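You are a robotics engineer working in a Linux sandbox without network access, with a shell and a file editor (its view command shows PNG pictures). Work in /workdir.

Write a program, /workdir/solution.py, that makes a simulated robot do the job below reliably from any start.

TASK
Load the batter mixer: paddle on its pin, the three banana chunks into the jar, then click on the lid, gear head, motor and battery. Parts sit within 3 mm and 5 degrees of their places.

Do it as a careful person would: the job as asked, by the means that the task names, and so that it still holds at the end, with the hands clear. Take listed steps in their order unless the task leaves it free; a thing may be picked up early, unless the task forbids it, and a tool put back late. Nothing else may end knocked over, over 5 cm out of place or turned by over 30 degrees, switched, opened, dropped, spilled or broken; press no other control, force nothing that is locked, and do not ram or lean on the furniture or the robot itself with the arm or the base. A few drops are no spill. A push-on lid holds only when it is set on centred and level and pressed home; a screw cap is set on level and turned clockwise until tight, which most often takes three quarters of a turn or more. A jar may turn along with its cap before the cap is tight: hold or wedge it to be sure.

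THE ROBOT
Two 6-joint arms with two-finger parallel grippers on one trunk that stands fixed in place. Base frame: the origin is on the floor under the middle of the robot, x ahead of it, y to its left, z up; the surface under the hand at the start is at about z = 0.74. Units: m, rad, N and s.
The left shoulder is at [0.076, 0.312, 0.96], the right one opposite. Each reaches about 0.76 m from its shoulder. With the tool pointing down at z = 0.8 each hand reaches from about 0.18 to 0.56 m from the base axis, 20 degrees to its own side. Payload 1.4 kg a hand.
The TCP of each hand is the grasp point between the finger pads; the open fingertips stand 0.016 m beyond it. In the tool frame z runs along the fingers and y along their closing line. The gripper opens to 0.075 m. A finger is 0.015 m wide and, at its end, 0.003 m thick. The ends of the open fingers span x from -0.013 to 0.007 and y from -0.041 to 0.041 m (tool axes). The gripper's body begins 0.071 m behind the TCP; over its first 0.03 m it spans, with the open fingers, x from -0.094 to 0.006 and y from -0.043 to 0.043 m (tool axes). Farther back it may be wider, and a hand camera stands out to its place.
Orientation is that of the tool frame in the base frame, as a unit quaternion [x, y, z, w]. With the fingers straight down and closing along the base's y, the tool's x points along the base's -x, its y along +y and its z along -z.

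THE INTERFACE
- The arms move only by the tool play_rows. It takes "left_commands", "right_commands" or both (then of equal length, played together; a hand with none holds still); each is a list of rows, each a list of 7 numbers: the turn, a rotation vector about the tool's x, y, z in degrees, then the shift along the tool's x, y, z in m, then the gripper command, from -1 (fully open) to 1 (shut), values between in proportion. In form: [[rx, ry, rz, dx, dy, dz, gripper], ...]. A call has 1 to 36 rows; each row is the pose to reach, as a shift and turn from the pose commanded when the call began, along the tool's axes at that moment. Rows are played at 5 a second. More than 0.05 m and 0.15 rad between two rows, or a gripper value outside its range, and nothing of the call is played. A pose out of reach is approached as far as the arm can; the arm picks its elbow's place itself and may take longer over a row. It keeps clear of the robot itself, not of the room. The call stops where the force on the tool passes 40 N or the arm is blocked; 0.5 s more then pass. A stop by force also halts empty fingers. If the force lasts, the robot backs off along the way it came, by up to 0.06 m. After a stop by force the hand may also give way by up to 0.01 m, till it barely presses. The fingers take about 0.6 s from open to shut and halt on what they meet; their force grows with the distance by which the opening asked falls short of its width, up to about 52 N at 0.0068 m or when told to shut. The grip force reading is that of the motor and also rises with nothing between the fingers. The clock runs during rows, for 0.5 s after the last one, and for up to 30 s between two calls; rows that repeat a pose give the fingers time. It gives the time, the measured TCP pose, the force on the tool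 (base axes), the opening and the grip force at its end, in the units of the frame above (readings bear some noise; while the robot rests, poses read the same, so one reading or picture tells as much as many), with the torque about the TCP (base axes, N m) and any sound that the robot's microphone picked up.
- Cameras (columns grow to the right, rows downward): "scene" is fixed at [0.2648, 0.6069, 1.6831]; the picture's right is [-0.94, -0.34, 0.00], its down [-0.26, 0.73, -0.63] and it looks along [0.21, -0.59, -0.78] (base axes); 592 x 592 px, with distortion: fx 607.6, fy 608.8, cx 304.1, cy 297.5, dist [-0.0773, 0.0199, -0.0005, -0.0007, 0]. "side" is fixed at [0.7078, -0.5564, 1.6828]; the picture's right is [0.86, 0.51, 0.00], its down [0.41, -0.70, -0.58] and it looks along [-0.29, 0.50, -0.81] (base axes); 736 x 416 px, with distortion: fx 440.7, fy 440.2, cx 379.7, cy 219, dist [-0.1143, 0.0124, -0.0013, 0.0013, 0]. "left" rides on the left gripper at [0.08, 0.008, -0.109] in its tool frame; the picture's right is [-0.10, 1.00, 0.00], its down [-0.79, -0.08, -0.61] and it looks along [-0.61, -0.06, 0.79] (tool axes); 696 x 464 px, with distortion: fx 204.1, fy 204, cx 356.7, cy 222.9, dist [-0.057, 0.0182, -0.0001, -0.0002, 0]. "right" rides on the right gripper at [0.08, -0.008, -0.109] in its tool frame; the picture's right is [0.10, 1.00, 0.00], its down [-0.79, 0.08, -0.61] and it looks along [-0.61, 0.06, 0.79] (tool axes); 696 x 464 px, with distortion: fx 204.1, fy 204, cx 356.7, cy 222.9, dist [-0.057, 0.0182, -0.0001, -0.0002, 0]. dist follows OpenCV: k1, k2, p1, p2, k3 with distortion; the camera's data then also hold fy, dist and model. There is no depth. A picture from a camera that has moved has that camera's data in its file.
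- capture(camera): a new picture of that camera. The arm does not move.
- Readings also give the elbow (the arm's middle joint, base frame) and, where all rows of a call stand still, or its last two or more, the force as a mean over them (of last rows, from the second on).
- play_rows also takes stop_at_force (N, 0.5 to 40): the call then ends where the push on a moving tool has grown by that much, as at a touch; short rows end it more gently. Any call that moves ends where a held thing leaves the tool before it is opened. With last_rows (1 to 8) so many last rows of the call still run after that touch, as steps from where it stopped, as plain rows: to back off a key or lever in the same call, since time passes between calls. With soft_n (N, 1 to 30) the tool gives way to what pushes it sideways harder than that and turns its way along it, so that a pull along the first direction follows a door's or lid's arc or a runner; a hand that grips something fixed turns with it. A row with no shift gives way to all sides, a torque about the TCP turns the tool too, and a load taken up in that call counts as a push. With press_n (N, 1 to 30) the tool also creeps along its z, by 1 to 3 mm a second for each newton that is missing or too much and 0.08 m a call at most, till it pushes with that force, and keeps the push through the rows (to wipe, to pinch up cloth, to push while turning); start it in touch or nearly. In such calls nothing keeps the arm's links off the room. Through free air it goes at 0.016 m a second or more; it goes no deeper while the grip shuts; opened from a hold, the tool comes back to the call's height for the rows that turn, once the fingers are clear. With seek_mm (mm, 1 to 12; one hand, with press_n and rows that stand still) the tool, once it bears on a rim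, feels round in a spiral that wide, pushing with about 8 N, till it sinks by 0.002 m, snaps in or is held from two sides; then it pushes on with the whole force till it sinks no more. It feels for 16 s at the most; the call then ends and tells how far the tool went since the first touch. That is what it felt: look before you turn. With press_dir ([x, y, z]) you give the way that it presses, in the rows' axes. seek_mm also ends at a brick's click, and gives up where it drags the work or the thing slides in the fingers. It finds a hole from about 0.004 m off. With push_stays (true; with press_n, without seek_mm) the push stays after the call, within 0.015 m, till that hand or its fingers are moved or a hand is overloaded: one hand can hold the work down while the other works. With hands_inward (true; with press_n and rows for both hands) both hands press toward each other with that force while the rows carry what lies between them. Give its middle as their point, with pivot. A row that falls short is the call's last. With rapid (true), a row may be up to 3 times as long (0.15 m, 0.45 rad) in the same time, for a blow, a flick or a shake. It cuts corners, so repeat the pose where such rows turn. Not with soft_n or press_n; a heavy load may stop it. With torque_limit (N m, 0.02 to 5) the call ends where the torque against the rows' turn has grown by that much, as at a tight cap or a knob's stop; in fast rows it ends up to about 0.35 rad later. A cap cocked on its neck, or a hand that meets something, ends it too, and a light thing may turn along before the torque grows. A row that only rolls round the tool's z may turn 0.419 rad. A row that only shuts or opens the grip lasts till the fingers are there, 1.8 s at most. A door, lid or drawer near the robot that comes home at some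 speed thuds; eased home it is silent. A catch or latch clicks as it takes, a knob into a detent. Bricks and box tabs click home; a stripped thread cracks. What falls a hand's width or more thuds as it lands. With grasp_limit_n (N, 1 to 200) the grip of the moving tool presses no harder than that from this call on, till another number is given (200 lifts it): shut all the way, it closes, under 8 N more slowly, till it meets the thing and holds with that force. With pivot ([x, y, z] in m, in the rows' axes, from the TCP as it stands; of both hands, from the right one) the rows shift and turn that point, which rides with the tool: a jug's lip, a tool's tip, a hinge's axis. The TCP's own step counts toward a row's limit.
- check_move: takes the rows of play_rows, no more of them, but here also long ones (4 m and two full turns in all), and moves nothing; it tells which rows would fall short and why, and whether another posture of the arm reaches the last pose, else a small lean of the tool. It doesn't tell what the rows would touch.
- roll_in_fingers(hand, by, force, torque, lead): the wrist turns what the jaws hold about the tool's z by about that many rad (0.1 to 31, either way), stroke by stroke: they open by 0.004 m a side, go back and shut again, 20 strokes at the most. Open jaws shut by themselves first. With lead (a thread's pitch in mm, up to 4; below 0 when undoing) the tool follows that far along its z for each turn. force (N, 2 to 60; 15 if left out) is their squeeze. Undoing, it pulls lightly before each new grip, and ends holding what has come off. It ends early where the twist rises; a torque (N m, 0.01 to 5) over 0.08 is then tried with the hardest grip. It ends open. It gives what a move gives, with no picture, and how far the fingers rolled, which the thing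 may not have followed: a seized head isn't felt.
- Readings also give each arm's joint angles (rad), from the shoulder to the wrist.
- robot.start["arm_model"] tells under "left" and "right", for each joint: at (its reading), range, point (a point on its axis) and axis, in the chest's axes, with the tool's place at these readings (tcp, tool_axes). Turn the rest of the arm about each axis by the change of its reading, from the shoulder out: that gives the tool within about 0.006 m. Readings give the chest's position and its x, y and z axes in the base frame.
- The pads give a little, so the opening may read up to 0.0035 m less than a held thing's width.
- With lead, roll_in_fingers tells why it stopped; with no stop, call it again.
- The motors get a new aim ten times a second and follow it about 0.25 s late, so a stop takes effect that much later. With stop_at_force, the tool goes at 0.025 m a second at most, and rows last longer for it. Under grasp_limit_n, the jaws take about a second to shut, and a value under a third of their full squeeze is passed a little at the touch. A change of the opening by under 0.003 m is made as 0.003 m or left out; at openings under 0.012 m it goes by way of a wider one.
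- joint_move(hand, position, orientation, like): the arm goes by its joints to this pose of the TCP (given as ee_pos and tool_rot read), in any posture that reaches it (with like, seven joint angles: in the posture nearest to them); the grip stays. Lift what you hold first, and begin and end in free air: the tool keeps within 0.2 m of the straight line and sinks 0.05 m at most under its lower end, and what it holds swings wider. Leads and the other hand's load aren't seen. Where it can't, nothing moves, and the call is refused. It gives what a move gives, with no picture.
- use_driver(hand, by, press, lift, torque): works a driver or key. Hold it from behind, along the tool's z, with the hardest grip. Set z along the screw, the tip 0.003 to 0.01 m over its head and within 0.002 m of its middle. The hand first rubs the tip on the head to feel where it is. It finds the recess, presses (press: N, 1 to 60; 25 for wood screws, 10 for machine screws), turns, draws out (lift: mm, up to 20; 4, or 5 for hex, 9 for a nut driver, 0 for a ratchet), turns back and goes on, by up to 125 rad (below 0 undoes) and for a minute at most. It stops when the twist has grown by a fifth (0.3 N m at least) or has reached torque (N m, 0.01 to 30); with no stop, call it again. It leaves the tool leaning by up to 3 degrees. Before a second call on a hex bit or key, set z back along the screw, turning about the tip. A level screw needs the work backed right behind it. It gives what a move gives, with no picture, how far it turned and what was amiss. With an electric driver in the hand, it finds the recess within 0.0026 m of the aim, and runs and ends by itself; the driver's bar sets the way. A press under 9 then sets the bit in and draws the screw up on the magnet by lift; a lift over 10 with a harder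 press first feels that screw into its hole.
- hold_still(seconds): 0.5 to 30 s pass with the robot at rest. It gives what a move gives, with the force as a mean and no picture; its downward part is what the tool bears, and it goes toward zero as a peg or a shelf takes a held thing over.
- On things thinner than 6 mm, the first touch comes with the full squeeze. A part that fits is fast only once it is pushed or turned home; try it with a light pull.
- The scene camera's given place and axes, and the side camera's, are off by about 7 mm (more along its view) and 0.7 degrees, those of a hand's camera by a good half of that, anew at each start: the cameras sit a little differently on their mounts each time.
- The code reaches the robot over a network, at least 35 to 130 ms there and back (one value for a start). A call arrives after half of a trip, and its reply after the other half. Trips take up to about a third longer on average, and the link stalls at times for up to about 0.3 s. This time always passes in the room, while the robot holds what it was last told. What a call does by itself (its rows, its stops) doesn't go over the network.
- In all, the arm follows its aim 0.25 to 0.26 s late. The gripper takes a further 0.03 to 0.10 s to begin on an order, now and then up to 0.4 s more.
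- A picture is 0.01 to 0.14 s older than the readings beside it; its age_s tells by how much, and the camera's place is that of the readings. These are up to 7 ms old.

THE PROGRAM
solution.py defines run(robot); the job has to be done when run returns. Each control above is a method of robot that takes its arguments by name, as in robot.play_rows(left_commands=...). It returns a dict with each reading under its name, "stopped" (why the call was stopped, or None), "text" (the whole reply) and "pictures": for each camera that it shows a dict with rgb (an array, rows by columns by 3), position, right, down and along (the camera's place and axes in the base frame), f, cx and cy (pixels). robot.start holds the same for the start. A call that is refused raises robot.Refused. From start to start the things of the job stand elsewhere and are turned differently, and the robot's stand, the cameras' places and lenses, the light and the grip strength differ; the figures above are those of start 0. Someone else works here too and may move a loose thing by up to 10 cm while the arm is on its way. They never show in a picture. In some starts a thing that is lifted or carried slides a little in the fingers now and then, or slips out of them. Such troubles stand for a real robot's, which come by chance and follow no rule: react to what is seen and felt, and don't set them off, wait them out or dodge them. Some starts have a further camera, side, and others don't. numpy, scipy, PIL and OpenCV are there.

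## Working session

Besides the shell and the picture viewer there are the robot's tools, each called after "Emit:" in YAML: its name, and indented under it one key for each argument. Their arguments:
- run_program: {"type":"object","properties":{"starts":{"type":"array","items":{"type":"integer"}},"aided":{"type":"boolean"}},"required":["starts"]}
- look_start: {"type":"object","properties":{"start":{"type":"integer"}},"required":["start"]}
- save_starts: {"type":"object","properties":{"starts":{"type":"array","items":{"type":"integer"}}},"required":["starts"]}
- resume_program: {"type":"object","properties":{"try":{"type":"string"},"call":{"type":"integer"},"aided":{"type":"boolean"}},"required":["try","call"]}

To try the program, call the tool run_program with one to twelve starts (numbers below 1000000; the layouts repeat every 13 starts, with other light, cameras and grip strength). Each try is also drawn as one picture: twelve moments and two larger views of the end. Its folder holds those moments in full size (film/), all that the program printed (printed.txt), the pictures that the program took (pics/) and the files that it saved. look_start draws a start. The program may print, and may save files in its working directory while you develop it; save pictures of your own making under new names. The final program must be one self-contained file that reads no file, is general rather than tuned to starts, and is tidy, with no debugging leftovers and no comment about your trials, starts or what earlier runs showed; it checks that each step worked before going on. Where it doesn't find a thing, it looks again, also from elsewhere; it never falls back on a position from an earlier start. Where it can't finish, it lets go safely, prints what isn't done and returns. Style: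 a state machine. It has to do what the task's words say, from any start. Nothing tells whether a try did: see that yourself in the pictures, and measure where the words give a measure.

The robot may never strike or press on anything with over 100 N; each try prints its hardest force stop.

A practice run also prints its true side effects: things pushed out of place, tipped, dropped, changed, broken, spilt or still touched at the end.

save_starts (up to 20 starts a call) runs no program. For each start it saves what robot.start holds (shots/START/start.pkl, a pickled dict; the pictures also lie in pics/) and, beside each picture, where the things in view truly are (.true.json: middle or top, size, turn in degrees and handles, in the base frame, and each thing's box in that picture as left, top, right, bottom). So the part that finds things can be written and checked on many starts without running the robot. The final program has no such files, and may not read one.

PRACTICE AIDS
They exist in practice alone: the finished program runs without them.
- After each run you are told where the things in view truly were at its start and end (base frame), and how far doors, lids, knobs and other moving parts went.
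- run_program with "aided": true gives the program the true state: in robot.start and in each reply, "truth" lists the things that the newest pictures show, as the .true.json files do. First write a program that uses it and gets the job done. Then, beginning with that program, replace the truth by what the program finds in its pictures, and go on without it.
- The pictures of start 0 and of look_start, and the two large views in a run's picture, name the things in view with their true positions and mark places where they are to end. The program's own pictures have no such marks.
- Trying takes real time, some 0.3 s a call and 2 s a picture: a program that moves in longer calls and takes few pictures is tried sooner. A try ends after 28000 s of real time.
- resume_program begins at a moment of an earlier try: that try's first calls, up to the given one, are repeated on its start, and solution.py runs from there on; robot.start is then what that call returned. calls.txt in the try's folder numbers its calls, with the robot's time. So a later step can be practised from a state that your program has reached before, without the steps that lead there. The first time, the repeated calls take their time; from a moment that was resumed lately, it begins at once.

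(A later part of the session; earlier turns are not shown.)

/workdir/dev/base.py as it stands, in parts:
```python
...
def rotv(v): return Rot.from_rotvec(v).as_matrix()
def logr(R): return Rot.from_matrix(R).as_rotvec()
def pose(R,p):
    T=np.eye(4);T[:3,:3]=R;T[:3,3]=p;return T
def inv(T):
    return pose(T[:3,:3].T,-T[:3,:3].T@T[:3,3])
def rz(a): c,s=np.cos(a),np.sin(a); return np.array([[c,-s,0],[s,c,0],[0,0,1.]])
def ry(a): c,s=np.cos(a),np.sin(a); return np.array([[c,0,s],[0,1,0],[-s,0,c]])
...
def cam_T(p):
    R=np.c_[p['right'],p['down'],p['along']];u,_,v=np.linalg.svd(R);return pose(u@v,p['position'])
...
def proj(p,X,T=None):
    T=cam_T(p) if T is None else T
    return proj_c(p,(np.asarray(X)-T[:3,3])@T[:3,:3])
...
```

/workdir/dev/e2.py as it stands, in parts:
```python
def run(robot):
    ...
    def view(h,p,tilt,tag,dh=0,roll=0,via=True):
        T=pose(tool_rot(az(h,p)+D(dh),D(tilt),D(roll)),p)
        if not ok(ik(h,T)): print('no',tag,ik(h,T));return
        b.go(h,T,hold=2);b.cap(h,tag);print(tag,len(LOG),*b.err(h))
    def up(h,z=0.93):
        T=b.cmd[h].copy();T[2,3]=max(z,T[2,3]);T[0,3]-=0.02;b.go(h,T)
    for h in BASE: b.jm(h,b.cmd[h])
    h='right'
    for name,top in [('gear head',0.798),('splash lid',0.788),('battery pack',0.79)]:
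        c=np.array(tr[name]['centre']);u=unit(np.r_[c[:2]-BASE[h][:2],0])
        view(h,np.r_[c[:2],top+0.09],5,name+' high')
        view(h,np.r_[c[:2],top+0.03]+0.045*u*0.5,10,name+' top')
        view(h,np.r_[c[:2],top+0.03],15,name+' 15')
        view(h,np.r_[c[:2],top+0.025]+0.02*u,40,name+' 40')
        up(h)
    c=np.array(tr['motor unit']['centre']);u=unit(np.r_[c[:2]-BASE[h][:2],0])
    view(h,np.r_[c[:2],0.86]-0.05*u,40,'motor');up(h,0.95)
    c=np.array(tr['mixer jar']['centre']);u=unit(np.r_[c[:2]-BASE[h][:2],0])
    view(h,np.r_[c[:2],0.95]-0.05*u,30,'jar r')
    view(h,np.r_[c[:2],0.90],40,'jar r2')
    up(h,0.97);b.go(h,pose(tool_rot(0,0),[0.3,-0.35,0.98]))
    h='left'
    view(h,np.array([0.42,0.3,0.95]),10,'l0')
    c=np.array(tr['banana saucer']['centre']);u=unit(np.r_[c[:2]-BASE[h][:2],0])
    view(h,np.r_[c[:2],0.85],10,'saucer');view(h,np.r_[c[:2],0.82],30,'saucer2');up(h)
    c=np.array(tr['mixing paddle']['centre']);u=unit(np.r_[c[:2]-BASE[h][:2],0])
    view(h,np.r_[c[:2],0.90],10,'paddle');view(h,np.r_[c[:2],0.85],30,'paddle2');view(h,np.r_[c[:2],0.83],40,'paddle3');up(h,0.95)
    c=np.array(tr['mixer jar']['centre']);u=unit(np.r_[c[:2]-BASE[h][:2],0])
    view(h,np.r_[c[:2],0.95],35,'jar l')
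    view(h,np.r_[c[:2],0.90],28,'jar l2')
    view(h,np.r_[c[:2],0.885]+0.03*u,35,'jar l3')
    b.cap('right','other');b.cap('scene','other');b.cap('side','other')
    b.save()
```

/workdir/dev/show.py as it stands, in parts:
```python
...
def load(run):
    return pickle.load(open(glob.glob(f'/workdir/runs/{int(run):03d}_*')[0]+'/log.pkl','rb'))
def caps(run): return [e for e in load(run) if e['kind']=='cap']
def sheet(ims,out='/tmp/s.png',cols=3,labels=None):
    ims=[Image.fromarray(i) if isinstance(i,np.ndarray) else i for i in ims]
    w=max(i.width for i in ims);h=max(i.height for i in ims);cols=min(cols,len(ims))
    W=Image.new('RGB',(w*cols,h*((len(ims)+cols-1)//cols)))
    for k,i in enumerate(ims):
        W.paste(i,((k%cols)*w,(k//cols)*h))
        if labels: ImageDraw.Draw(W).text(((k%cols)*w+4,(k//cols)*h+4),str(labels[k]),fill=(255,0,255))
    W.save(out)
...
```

View /tmp/s.png

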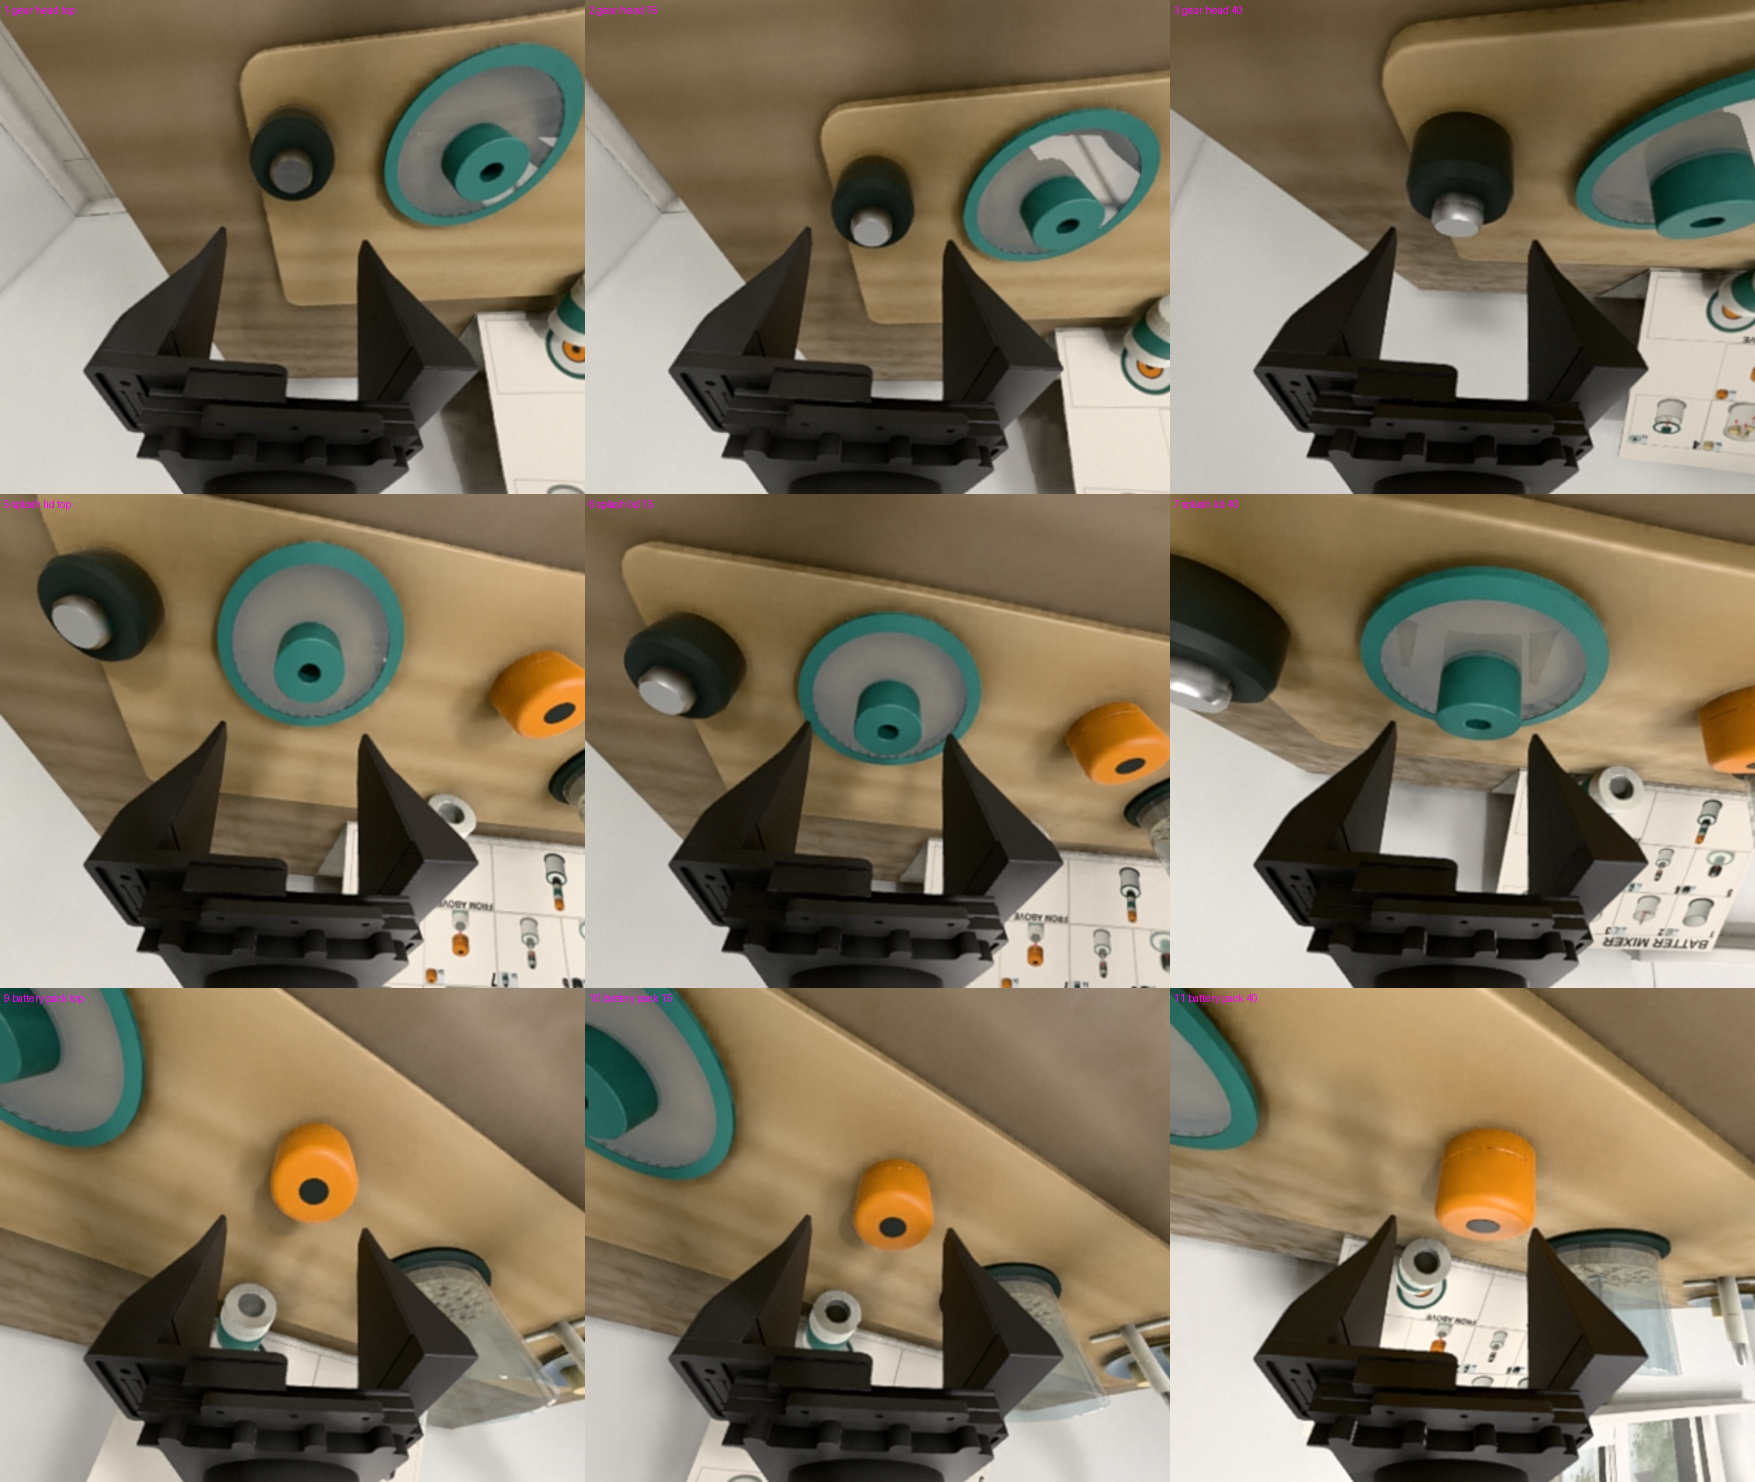

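```bash
cd /workdir/dev; python3 show.py 4 "[12,13,14,17,19,20,21,22,23]" "(130,20,580,400)" 1.3
```

```text
(no output)
```

View /tmp/s.png

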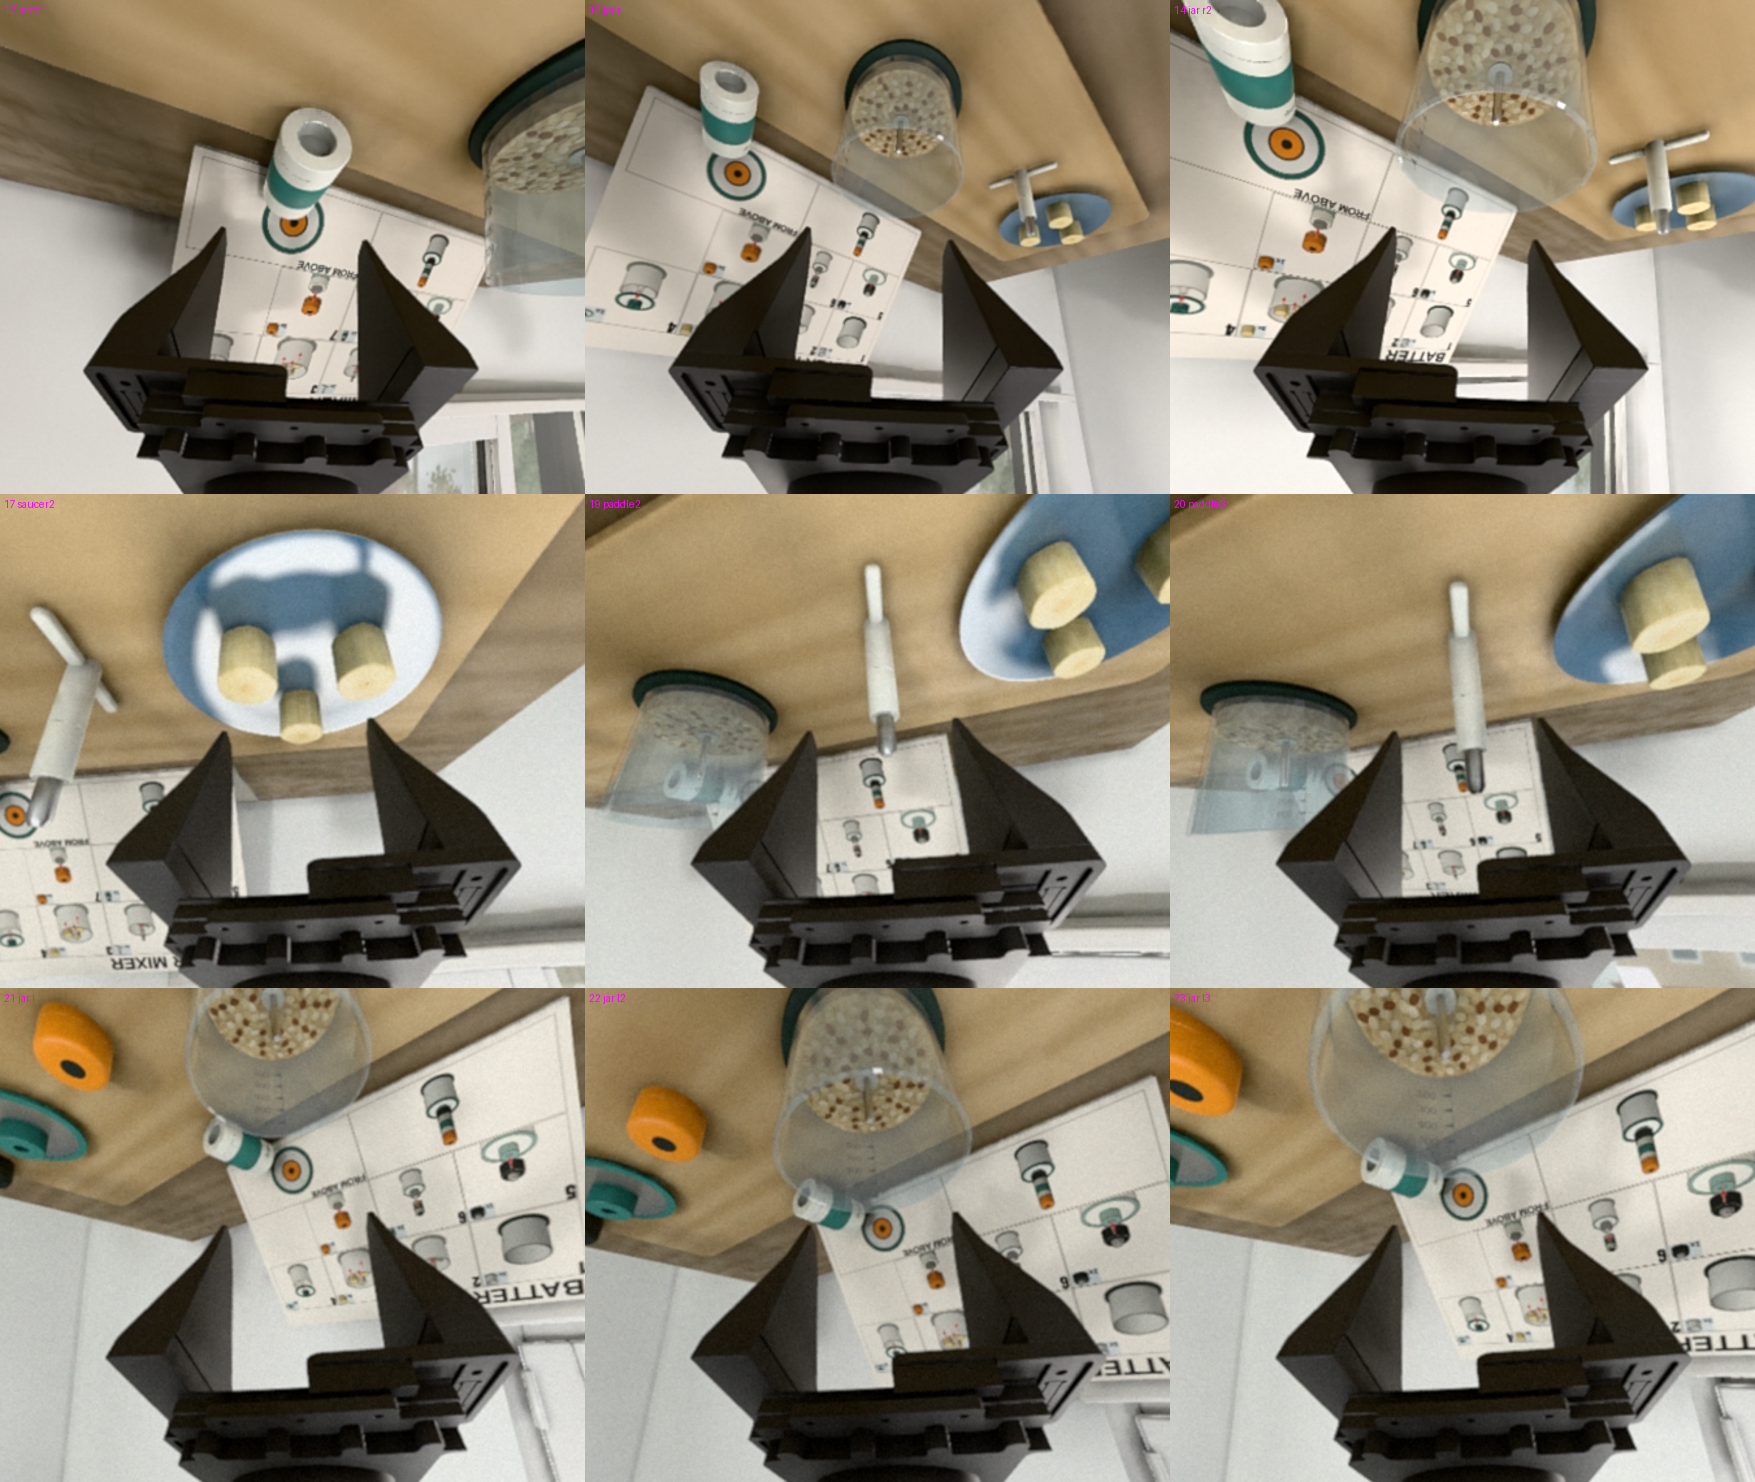

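```bash
cd /workdir/dev; python3 - <<'E'
from show import *
c=caps(4)
def z(i,cx,cy,w=75,s=4):
    im=Image.fromarray(c[i]['r']['pictures'][c[i]['cam']]['rgb']).crop((cx-w,cy-w,cx+w,cy+w)).rotate(180)
    return im.resize((600,600),Image.BICUBIC)
sheet([z(3,353,155,65),z(7,372,140,105),z(11,372,170,60),z(12,368,150,60),z(20,360,170,95),z(14,385,90,90)])
E
```

```text
(no output)
```

View /tmp/s.png

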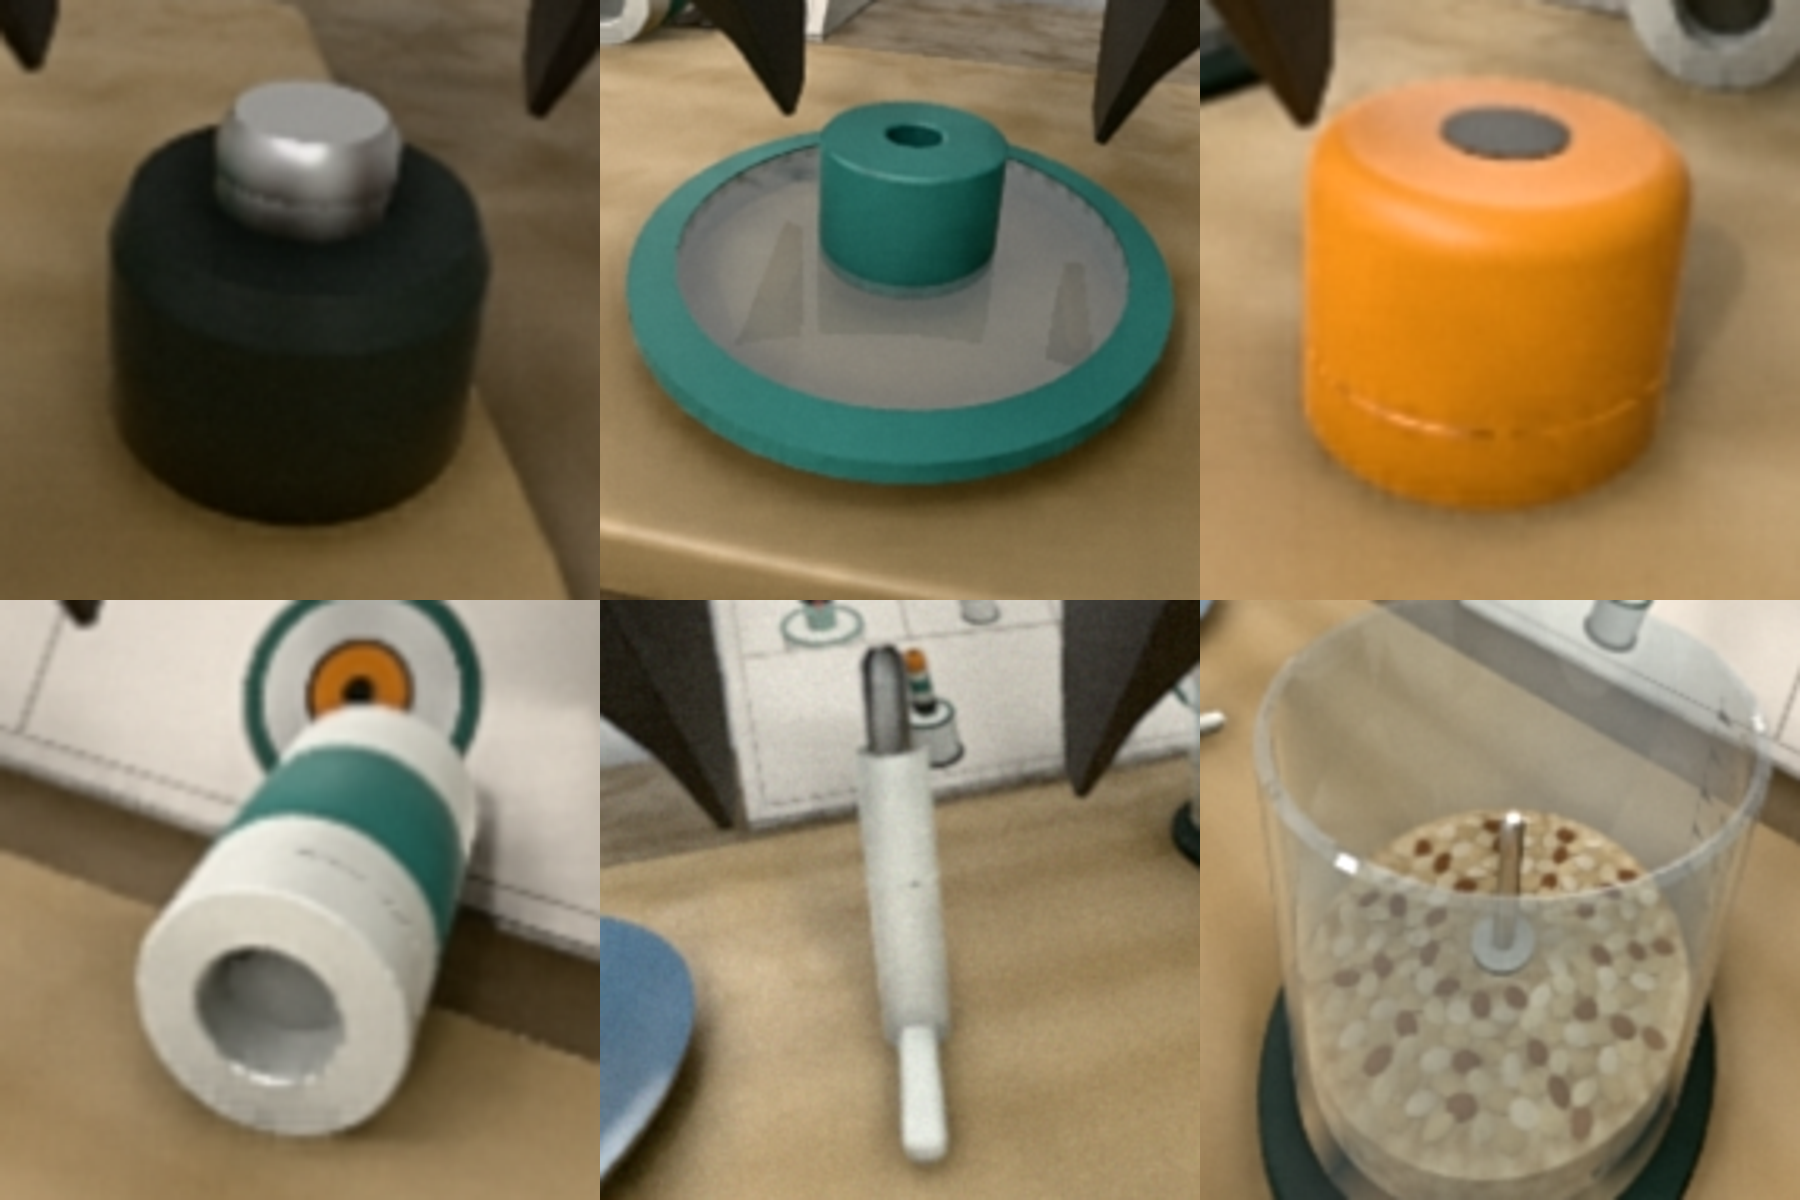

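```bash
cd /workdir/dev; cat > cal.py <<'E'
# offline calibration helpers: parametric profiles and plain gradient edge fitting
from base import *
from show import *
from scipy.ndimage import map_coordinates
class Prof:
    def __init__(s,rows,solid=None):
        s.v=np.array([r[:2] for r in rows],float)/1000
        s.fl=[r[2] for r in rows]   # flags: s silhouette circle, c crease circle, l limb of the following segment, a always
        d=np.diff(s.v,axis=0);s.n=np.c_[d[:,1],-d[:,0]];s.n/=np.linalg.norm(s.n,axis=1)[:,None]+1e-12
        poly=s.v if solid is None else np.array(solid)/1000
        m=np.zeros((440,340),np.uint8);pp=np.r_[poly,poly[::-1]*[-1,1]]
        cv2.fillPoly(m,[np.round((pp*4000+[8,8])*16).astype(np.int32)],1,shift=4)
        s.m=cv2.erode(m,np.ones((5,5),np.uint8));s.size=np.hypot(2*s.v[:,0].max(),s.v[:,1].max())
    def hides(s,P,eye):
        d=eye-P;L=np.linalg.norm(d,axis=1);d=d/L[:,None]
        c=np.array([0,0,s.v[:,1].max()/2]);t0=((c-P)*d).sum(1)
        t=np.clip(t0[:,None]+np.linspace(-.5,.5,70)*s.size,0,L[:,None])
        X=P[:,None]+t[...,None]*d[:,None]
        i=np.clip(X[...,2]*4000+8.5,0,439).astype(int);j=np.clip(np.hypot(X[...,0],X[...,1])*4000+8.5,0,339).astype(int)
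        return s.m[i,j].any(1)
    def samples(s,eye,step):
        """returns rows (kind, index, parameter)"""
        rho=np.hypot(*eye[:2]);out=[]
        for i,(r,z) in enumerate(s.v):
            f=s.fl[i]
            if r>0 and set(f)&set('sca'):
                n=max(12,int(2*np.pi*r/step));a=(np.arange(n)+.5)*2*np.pi/n
                fr=[s.n[k,0]*(rho*np.cos(a)-r)+s.n[k,1]*(eye[2]-z)>0 for k in (i-1,min(i,len(s.n)-1))]
                m=np.zeros(n,bool)
                if 's' in f: m|=fr[0]!=fr[1]
                if 'c' in f: m|=fr[0]&fr[1]
                if 'a' in f: m[:]=True
                out+=[(0,i,x) for x in a[m]]
            if 'l' in f and abs(s.n[i,0])>.05 and abs((r*s.n[i,0]-s.n[i,1]*(eye[2]-z))/(s.n[i,0]*rho))<.98:
                n=max(1,int(np.linalg.norm(s.v[i+1]-s.v[i])/step))
                out+=[(sg,i,(k+.5)/n) for k in range(n) for sg in(1,-1)]
        return np.array(out)
    def points(s,S,eye):
        rho=np.hypot(*eye[:2]);a0=np.arctan2(eye[1],eye[0]);i=S[:,1].astype(int);limb=S[:,0]!=0
        j=np.minimum(i,len(s.n)-1);n=s.n[j];d=s.v[j+1]-s.v[j]
        rz_=s.v[i]+np.where(limb,S[:,2],0)[:,None]*d
        with np.errstate(all='ignore'): al=np.arccos(np.clip((rz_[:,0]*n[:,0]-n[:,1]*(eye[2]-rz_[:,1]))/(n[:,0]*rho),-1,1))
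        a=a0+np.where(limb,S[:,0]*al,S[:,2]);c,sn=np.cos(a),np.sin(a)
        P=np.c_[rz_[:,0]*c,rz_[:,0]*sn,rz_[:,1]]
        t=np.where(limb[:,None],np.c_[d[:,0]*c,d[:,0]*sn,d[:,1]],np.c_[-sn,c,0*c]);t/=np.linalg.norm(t,axis=1)[:,None]
        return P,t
def profiles(g):
    return {
 'gear head':Prof([(0,g['g_sd'],''),(g['g_sr'],g['g_sd'],''),(g['g_sr'],0,'s'),(g['g_r'],0,'sl'),(g['g_r'],g['g_z1'],'sl'),(g['g_r2'],g['g_z2'],'s'),(g['g_r3'],g['g_z2'],'cl'),(g['g_r3'],g['g_z3'],'sl'),(g['g_r4'],g['g_h'],'s'),(0,g['g_h'],'')]),
 'splash lid':Prof([(0,0,''),(g['l_rp'],0,''),(g['l_rp'],g['l_z0'],''),(g['l_r'],g['l_z0'],'sl'),(g['l_r'],g['l_z1'],'s'),(g['l_r1'],g['l_z1b'],'c'),(g['l_rh'],g['l_zh'],'cl'),(g['l_rh'],g['l_h'],'s'),(g['l_rb'],g['l_h'],'a'),(g['l_rb'],20,''),(0,20,'')]),
 'battery pack':Prof([(0,g['b_sd'],''),(g['b_sr'],g['b_sd'],''),(g['b_sr'],0,'s'),(g['b_r'],0,'sl'),(g['b_r'],g['b_z1'],'sl'),(g['b_r']-1.2,g['b_z2'],'sl'),(g['b_r2'],g['b_h'],'s'),(g['b_r3'],g['b_h'],'c'),(0,g['b_h'],'')]),
 'motor unit':Prof([(0,g['m_sd'],''),(g['m_sr'],g['m_sd'],''),(g['m_sr'],0,'sc'),(g['m_r'],0,'sl'),(g['m_r'],g['m_z1'],'cl'),(g['m_r'],g['m_z2'],'cl'),(g['m_r'],g['m_z3'],'sl'),(g['m_r4'],g['m_z4'],'s'),(g['m_r5'],g['m_z4'],'cl'),(g['m_r5'],g['m_z5'],'sl'),(g['m_r6'],g['m_h'],'s'),(0,g['m_h'],'')]),
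 'mixer jar':Prof([(0,0,''),(g['j_r'],0,'sl'),(g['j_r'],g['j_z1'],'s'),(g['j_r1'],g['j_z1b'],'l'),(g['j_r2'],g['j_h'],'a'),(g['j_r3'],g['j_h'],''),(g['j_ro'],g['j_zo'],'a'),(g['j_rb'],g['j_zo'],''),(g['j_rb'],g['j_zb'],'s'),(g['j_rp'],g['j_zb'],'l'),(g['j_rp'],g['j_zp'],'s'),(0,g['j_zp'],'')],solid=[(0,0),(58,0),(58,g['j_z1']),(g['j_ro'],g['j_z1']),(g['j_ro'],g['j_zo']),(0,g['j_zo'])]),
 'mixing paddle':Prof([(0,0,''),(g['p_r'],0,'sl'),(g['p_r'],g['p_z1'],'s'),(g['p_r2'],g['p_z1'],'l'),(g['p_r2'],g['p_z2'],'sl'),(g['p_r3'],g['p_h'],'s'),(0,g['p_h'],'')]),
 'banana chunk':Prof([(0,0,''),(g['c_r'],0,'sl'),(g['c_r'],g['c_h'],'s'),(0,g['c_h'],'')]),
 'banana saucer':Prof([(0,0,''),(50,0,''),(g['s_r'],g['s_h'],'a'),(50,5,''),(0,5,'')]),
    }
G=dict(g_sd=20,g_sr=18.5,g_r=26,g_z1=27,g_r2=22,g_z2=32,g_r3=11,g_z3=41.5,g_r4=9,g_h=44,
 l_rp=49,l_z0=8,l_r=57,l_z1=12,l_r1=47,l_z1b=12,l_rh=17.5,l_zh=12,l_h=34,l_rb=5.5,
 b_sd=10,b_sr=16,b_r=23.5,b_z1=31,b_z2=34,b_r2=19,b_h=36,b_r3=8,
 m_sd=12,m_sr=12,m_r=23.5,m_z1=26,m_z2=54,m_z3=76,m_r4=21.5,m_z4=78,m_r5=15,m_z5=86,m_r6=13,m_h=88,
 j_r=58,j_z1=6,j_r1=51,j_z1b=7,j_r2=54,j_r3=51,j_h=100,j_ro=48,j_zo=20,j_rb=8,j_zb=22,j_rp=3,j_zp=50,
 p_r=8,p_z1=70,p_r2=4.5,p_z2=89,p_r3=3,p_h=92,c_r=14,c_h=27,s_r=75,s_h=12)
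def true_pose(t):
    R=rz(np.radians(t['yaw']))@ry(np.radians(t['tilt']));c=np.array(t['centre'])
    p=c-R[:,2]*t['size'][2]/2
    if t['tilt']==0: p[2]=t['foot_top_z'][0]
    return pose(R,p)
def grip_mask(shape,h):
    m=np.zeros(shape[:2],np.uint8)
    for poly in ([(302,190),(310,200),(305,290),(400,290),(400,200),(412,192),(450,240),(505,300),(540,464),(170,464),(188,300),(250,240)],) if h=='right' else ([(302,196),(312,205),(312,290),(408,290),(406,200),(416,186),(460,235),(540,300),(540,464),(170,464),(205,300),(255,245)],):
        cv2.fillPoly(m,[np.array(poly)],1)
    return m
def edges(img,uv,n,w):
    s=np.arange(-w-1,w+1.01,0.5);X=uv[:,None]+s[None,:,None]*n[:,None]
    t=np.c_[-n[:,1],n[:,0]]
    v=sum(cv2.remap(img,(X[...,0]+k*t[:,:1]).astype(np.float32),(X[...,1]+k*t[:,1:]).astype(np.float32),cv2.INTER_CUBIC) for k in(-1,0,1))/3
    g=np.linalg.norm(v[:,2:]-v[:,:-2],axis=2);s=s[1:-1]
    k=np.argmax((g*np.exp(-.5*(s/(w*.8))**2))[:,1:-1],1)+1;i=np.arange(len(k))
    a,b,c=g[i,k-1],g[i,k],g[i,k+1];good=(b>=a)&(b>=c)
    return s[k]+.25*np.clip((a-c)/np.minimum(a-2*b+c,-1e-6),-2,2),b*good
def measure(pic,img,Tc,objs,PR,w,mask=None):
    out=[]
    for k,(name,To) in enumerate(objs):
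        eye=(inv(To)@Tc)[:3,3];dist=np.linalg.norm(eye)
        if (inv(Tc)@To)[2,3]<0.04: continue
        S=PR[name].samples(eye,max(0.0008,2.5*dist/pic['f']))
        P,t=PR[name].points(S,eye);W=P@To[:3,:3].T+To[:3,3];keep=np.ones(len(P),bool)
        for n2,T2 in objs:
            if n2=='banana saucer' : continue
            keep&=~PR[n2].hides((W-T2[:3,3])@T2[:3,:3],(inv(T2)@Tc)[:3,3])
        uv=proj(pic,W,Tc);d=proj(pic,W+1e-4*t@To[:3,:3].T,Tc)-uv;n=np.c_[d[:,1],-d[:,0]]/np.linalg.norm(d,axis=1)[:,None]
        H,Wd=img.shape[:2];keep&=(uv>w+3).all(1)&(uv[:,0]<Wd-w-4)&(uv[:,1]<H-w-4)&(((W-Tc[:3,3])@Tc[:3,2])>0.03)
        if mask is not None: keep&=mask[np.clip(uv[:,1],0,H-1).astype(int),np.clip(uv[:,0],0,Wd-1).astype(int)]==0
        if keep.sum()<5: continue
        o,st=edges(img,uv[keep],n[keep],w)
        out.append(dict(k=k,S=S[keep],uv=uv[keep],n=n[keep],to=uv[keep]+o[:,None]*n[keep],w=np.clip((st-2)/12,0,1),st=st))
    return out
def delta(T,x):
    return T@pose(rotv(x[3:]),x[:3])
def resid(pic,Tc,objs,PR,ms):
    r=[]
    for m in ms:
        name,To=objs[m['k']];P,_=PR[name].points(m['S'],(inv(To)@Tc)[:3,3])
        r.append(((proj(pic,P@To[:3,:3].T+To[:3,3],Tc)-m['to'])*m['n']).sum(1))
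    return np.concatenate(r)
def fit_cam(pic,Tc,objs,PR,mask,ws=(14,14,10,10,7,7,5,4,3,2,2)):
    img=pic['rgb'].astype(np.float32)
    for w in ws:
        im=cv2.GaussianBlur(img,(0,0),max(0.5,w/7))
        ms=measure(pic,im,Tc,objs,PR,w,mask);wt=np.concatenate([m['w'] for m in ms])
        r=resid(pic,Tc,objs,PR,ms);J=np.stack([(resid(pic,delta(Tc,e*1e-5),objs,PR,ms)-r)/1e-5 for e in np.eye(6)],1)
        x=np.zeros(6)
        for _ in range(6):
            ww=wt/(1+((r+J@x)/(w*.3))**2)
            x=-np.linalg.solve(J.T@(J*ww[:,None])+np.diag([1e5]*3+[3e3]*3)*w/2,J.T@(ww*r))
        Tc=delta(Tc,x)
    return Tc,np.median(abs(r+J@x)[wt>.3])
def draw(pic,Tc,objs,PR,mask=None,box=None,sc=2):
    ms=measure(pic,pic['rgb'].astype(np.float32),Tc,objs,PR,2,mask)
    im=pic['rgb'];x0=y0=0
    if box: x0,y0=box[:2];im=im[box[1]:box[3],box[0]:box[2]]
    im=cv2.resize(im,None,fx=sc,fy=sc,interpolation=cv2.INTER_CUBIC)
    for m in ms:
        for u in m['uv']: cv2.circle(im,tuple(np.round(((u-[x0,y0]+.5)*sc-.5)*16).astype(int)),int(8+sc*2),(255,0,0),-1,cv2.LINE_AA,4)
    return im
E
cat > c1.py <<'E'
from cal import *
import json
np.set_printoptions(precision=2,suppress=True,linewidth=150)
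th=json.load(open('/workdir/shots/0/pics/000_scene.true.json'))['things']
PR=profiles(G);objs=[(t['name'],true_pose(t)) for t in th if t['name'] in PR]
c=caps(4);ims=[];out={}
for i in range(24):
    pic=c[i]['r']['pictures'][c[i]['cam']];T0=cam_T(pic);mask=grip_mask(pic['rgb'].shape,c[i]['cam'])
    best=None
    for dp in(-.04,0,.04):
      for dy in (-.04,0,.04):
        T,e=fit_cam(pic,T0@pose(np.eye(3),[0,0,.13])@pose(rotv([dp,dy,0]),[0,0,0])@pose(np.eye(3),[0,0,-.13]),objs,PR,mask)
        sc=sum(m['w'][np.linalg.norm(m['to']-m['uv'],axis=1)<1].sum() for m in measure(pic,pic['rgb'].astype(np.float32),T,objs,PR,2,mask))
        if best is None or sc>best[0]: best=(sc,T,e)
    sc,T,e=best;out[i]=T
    print(i,c[i]['tag'],(T[:3,3]-T0[:3,3])*1000,np.degrees(logr(T[:3,:3]@T0[:3,:3].T)),round(e,2),round(sc))
    ims.append(draw(pic,T,objs,PR,mask,(50,0,650,300),1.4))
pickle.dump(out,open('cams4.pkl','wb'))
sheet([ims[i] for i in (3,7,11,12,14,17,20,22)],cols=2)
E
time python3 c1.py
```

```text
0 gear head high [3.82 3.76 4.34] [-0.79  2.43  1.23] 0.43 306
1 gear head top [2.64 4.47 4.82] [-1.13  2.47  1.08] 0.38 254
2 gear head 15 [2.01 4.39 2.66] [-1.04  2.64  0.86] 0.48 266
3 gear head 40 [2.   2.21 0.12] [-0.19  3.79  0.53] 0.38 258
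4 splash lid high [1.23 0.19 2.35] [-1.7   1.47  0.88] 0.38 372
5 splash lid top [0.79 0.39 2.35] [-1.85  1.4   0.76] 0.25 382
6 splash lid 15 [ 0.51 -0.43 -0.13] [-1.77  1.41  0.69] 0.3 344
7 splash lid 40 [ 2.07 -2.41 -0.62] [-1.69  3.14  0.39] 0.32 352
8 battery pack high [ 4.42 -4.71  0.41] [-3.09  3.57  1.12] 0.3 451
9 battery pack top [ 4.33 -4.72  3.08] [-2.68  2.01  0.98] 0.34 395
10 battery pack 15 [ 4.88 -4.25  2.59] [-2.73  2.28  1.05] 0.33 377
11 battery pack 40 [-7.4  -0.7  -9.86] [-1.43 -3.55 -2.  ] 0.43 180
12 motor [  4.78 -12.13  -3.74] [1.2  3.1  1.19] 0.38 253
13 jar r [ 1.16 -6.1  -3.36] [-3.16  0.71  0.29] 0.24 399
14 jar r2 [  7.42 -11.92  11.87] [-0.66  3.72 -0.57] 0.52 215
15 l0 [ 1.17  2.4  -5.77] [ 0.28 -2.02 -1.24] 0.23 362
16 saucer [-3.38 -2.25 -6.44] [ 0.99 -3.29 -1.32] 0.41 356
17 saucer2 [ 0.96 -1.17 -0.94] [ 1.06 -1.45 -1.13] 0.37 344
18 paddle [ 0.18 -2.18 -4.76] [ 0.45 -2.13 -1.21] 0.39 423
19 paddle2 [ 1.   -1.25 -1.51] [ 0.76 -1.83 -0.94] 0.35 431
20 paddle3 [ 0.87 -1.34  0.6 ] [ 0.97 -1.76 -0.82] 0.36 427
21 jar l [ 0.11 -0.56 -4.48] [-0.1  -2.38 -0.61] 0.41 311
22 jar l2 [ 0.66 -0.58 -3.89] [ 0.08 -2.16 -0.79] 0.38 381
23 jar l3 [-0.08 -0.36 -2.31] [ 0.12 -2.29 -0.65] 0.32 305
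real	1m55.764s
user	1m48.568s
sys	0m0.941s
```

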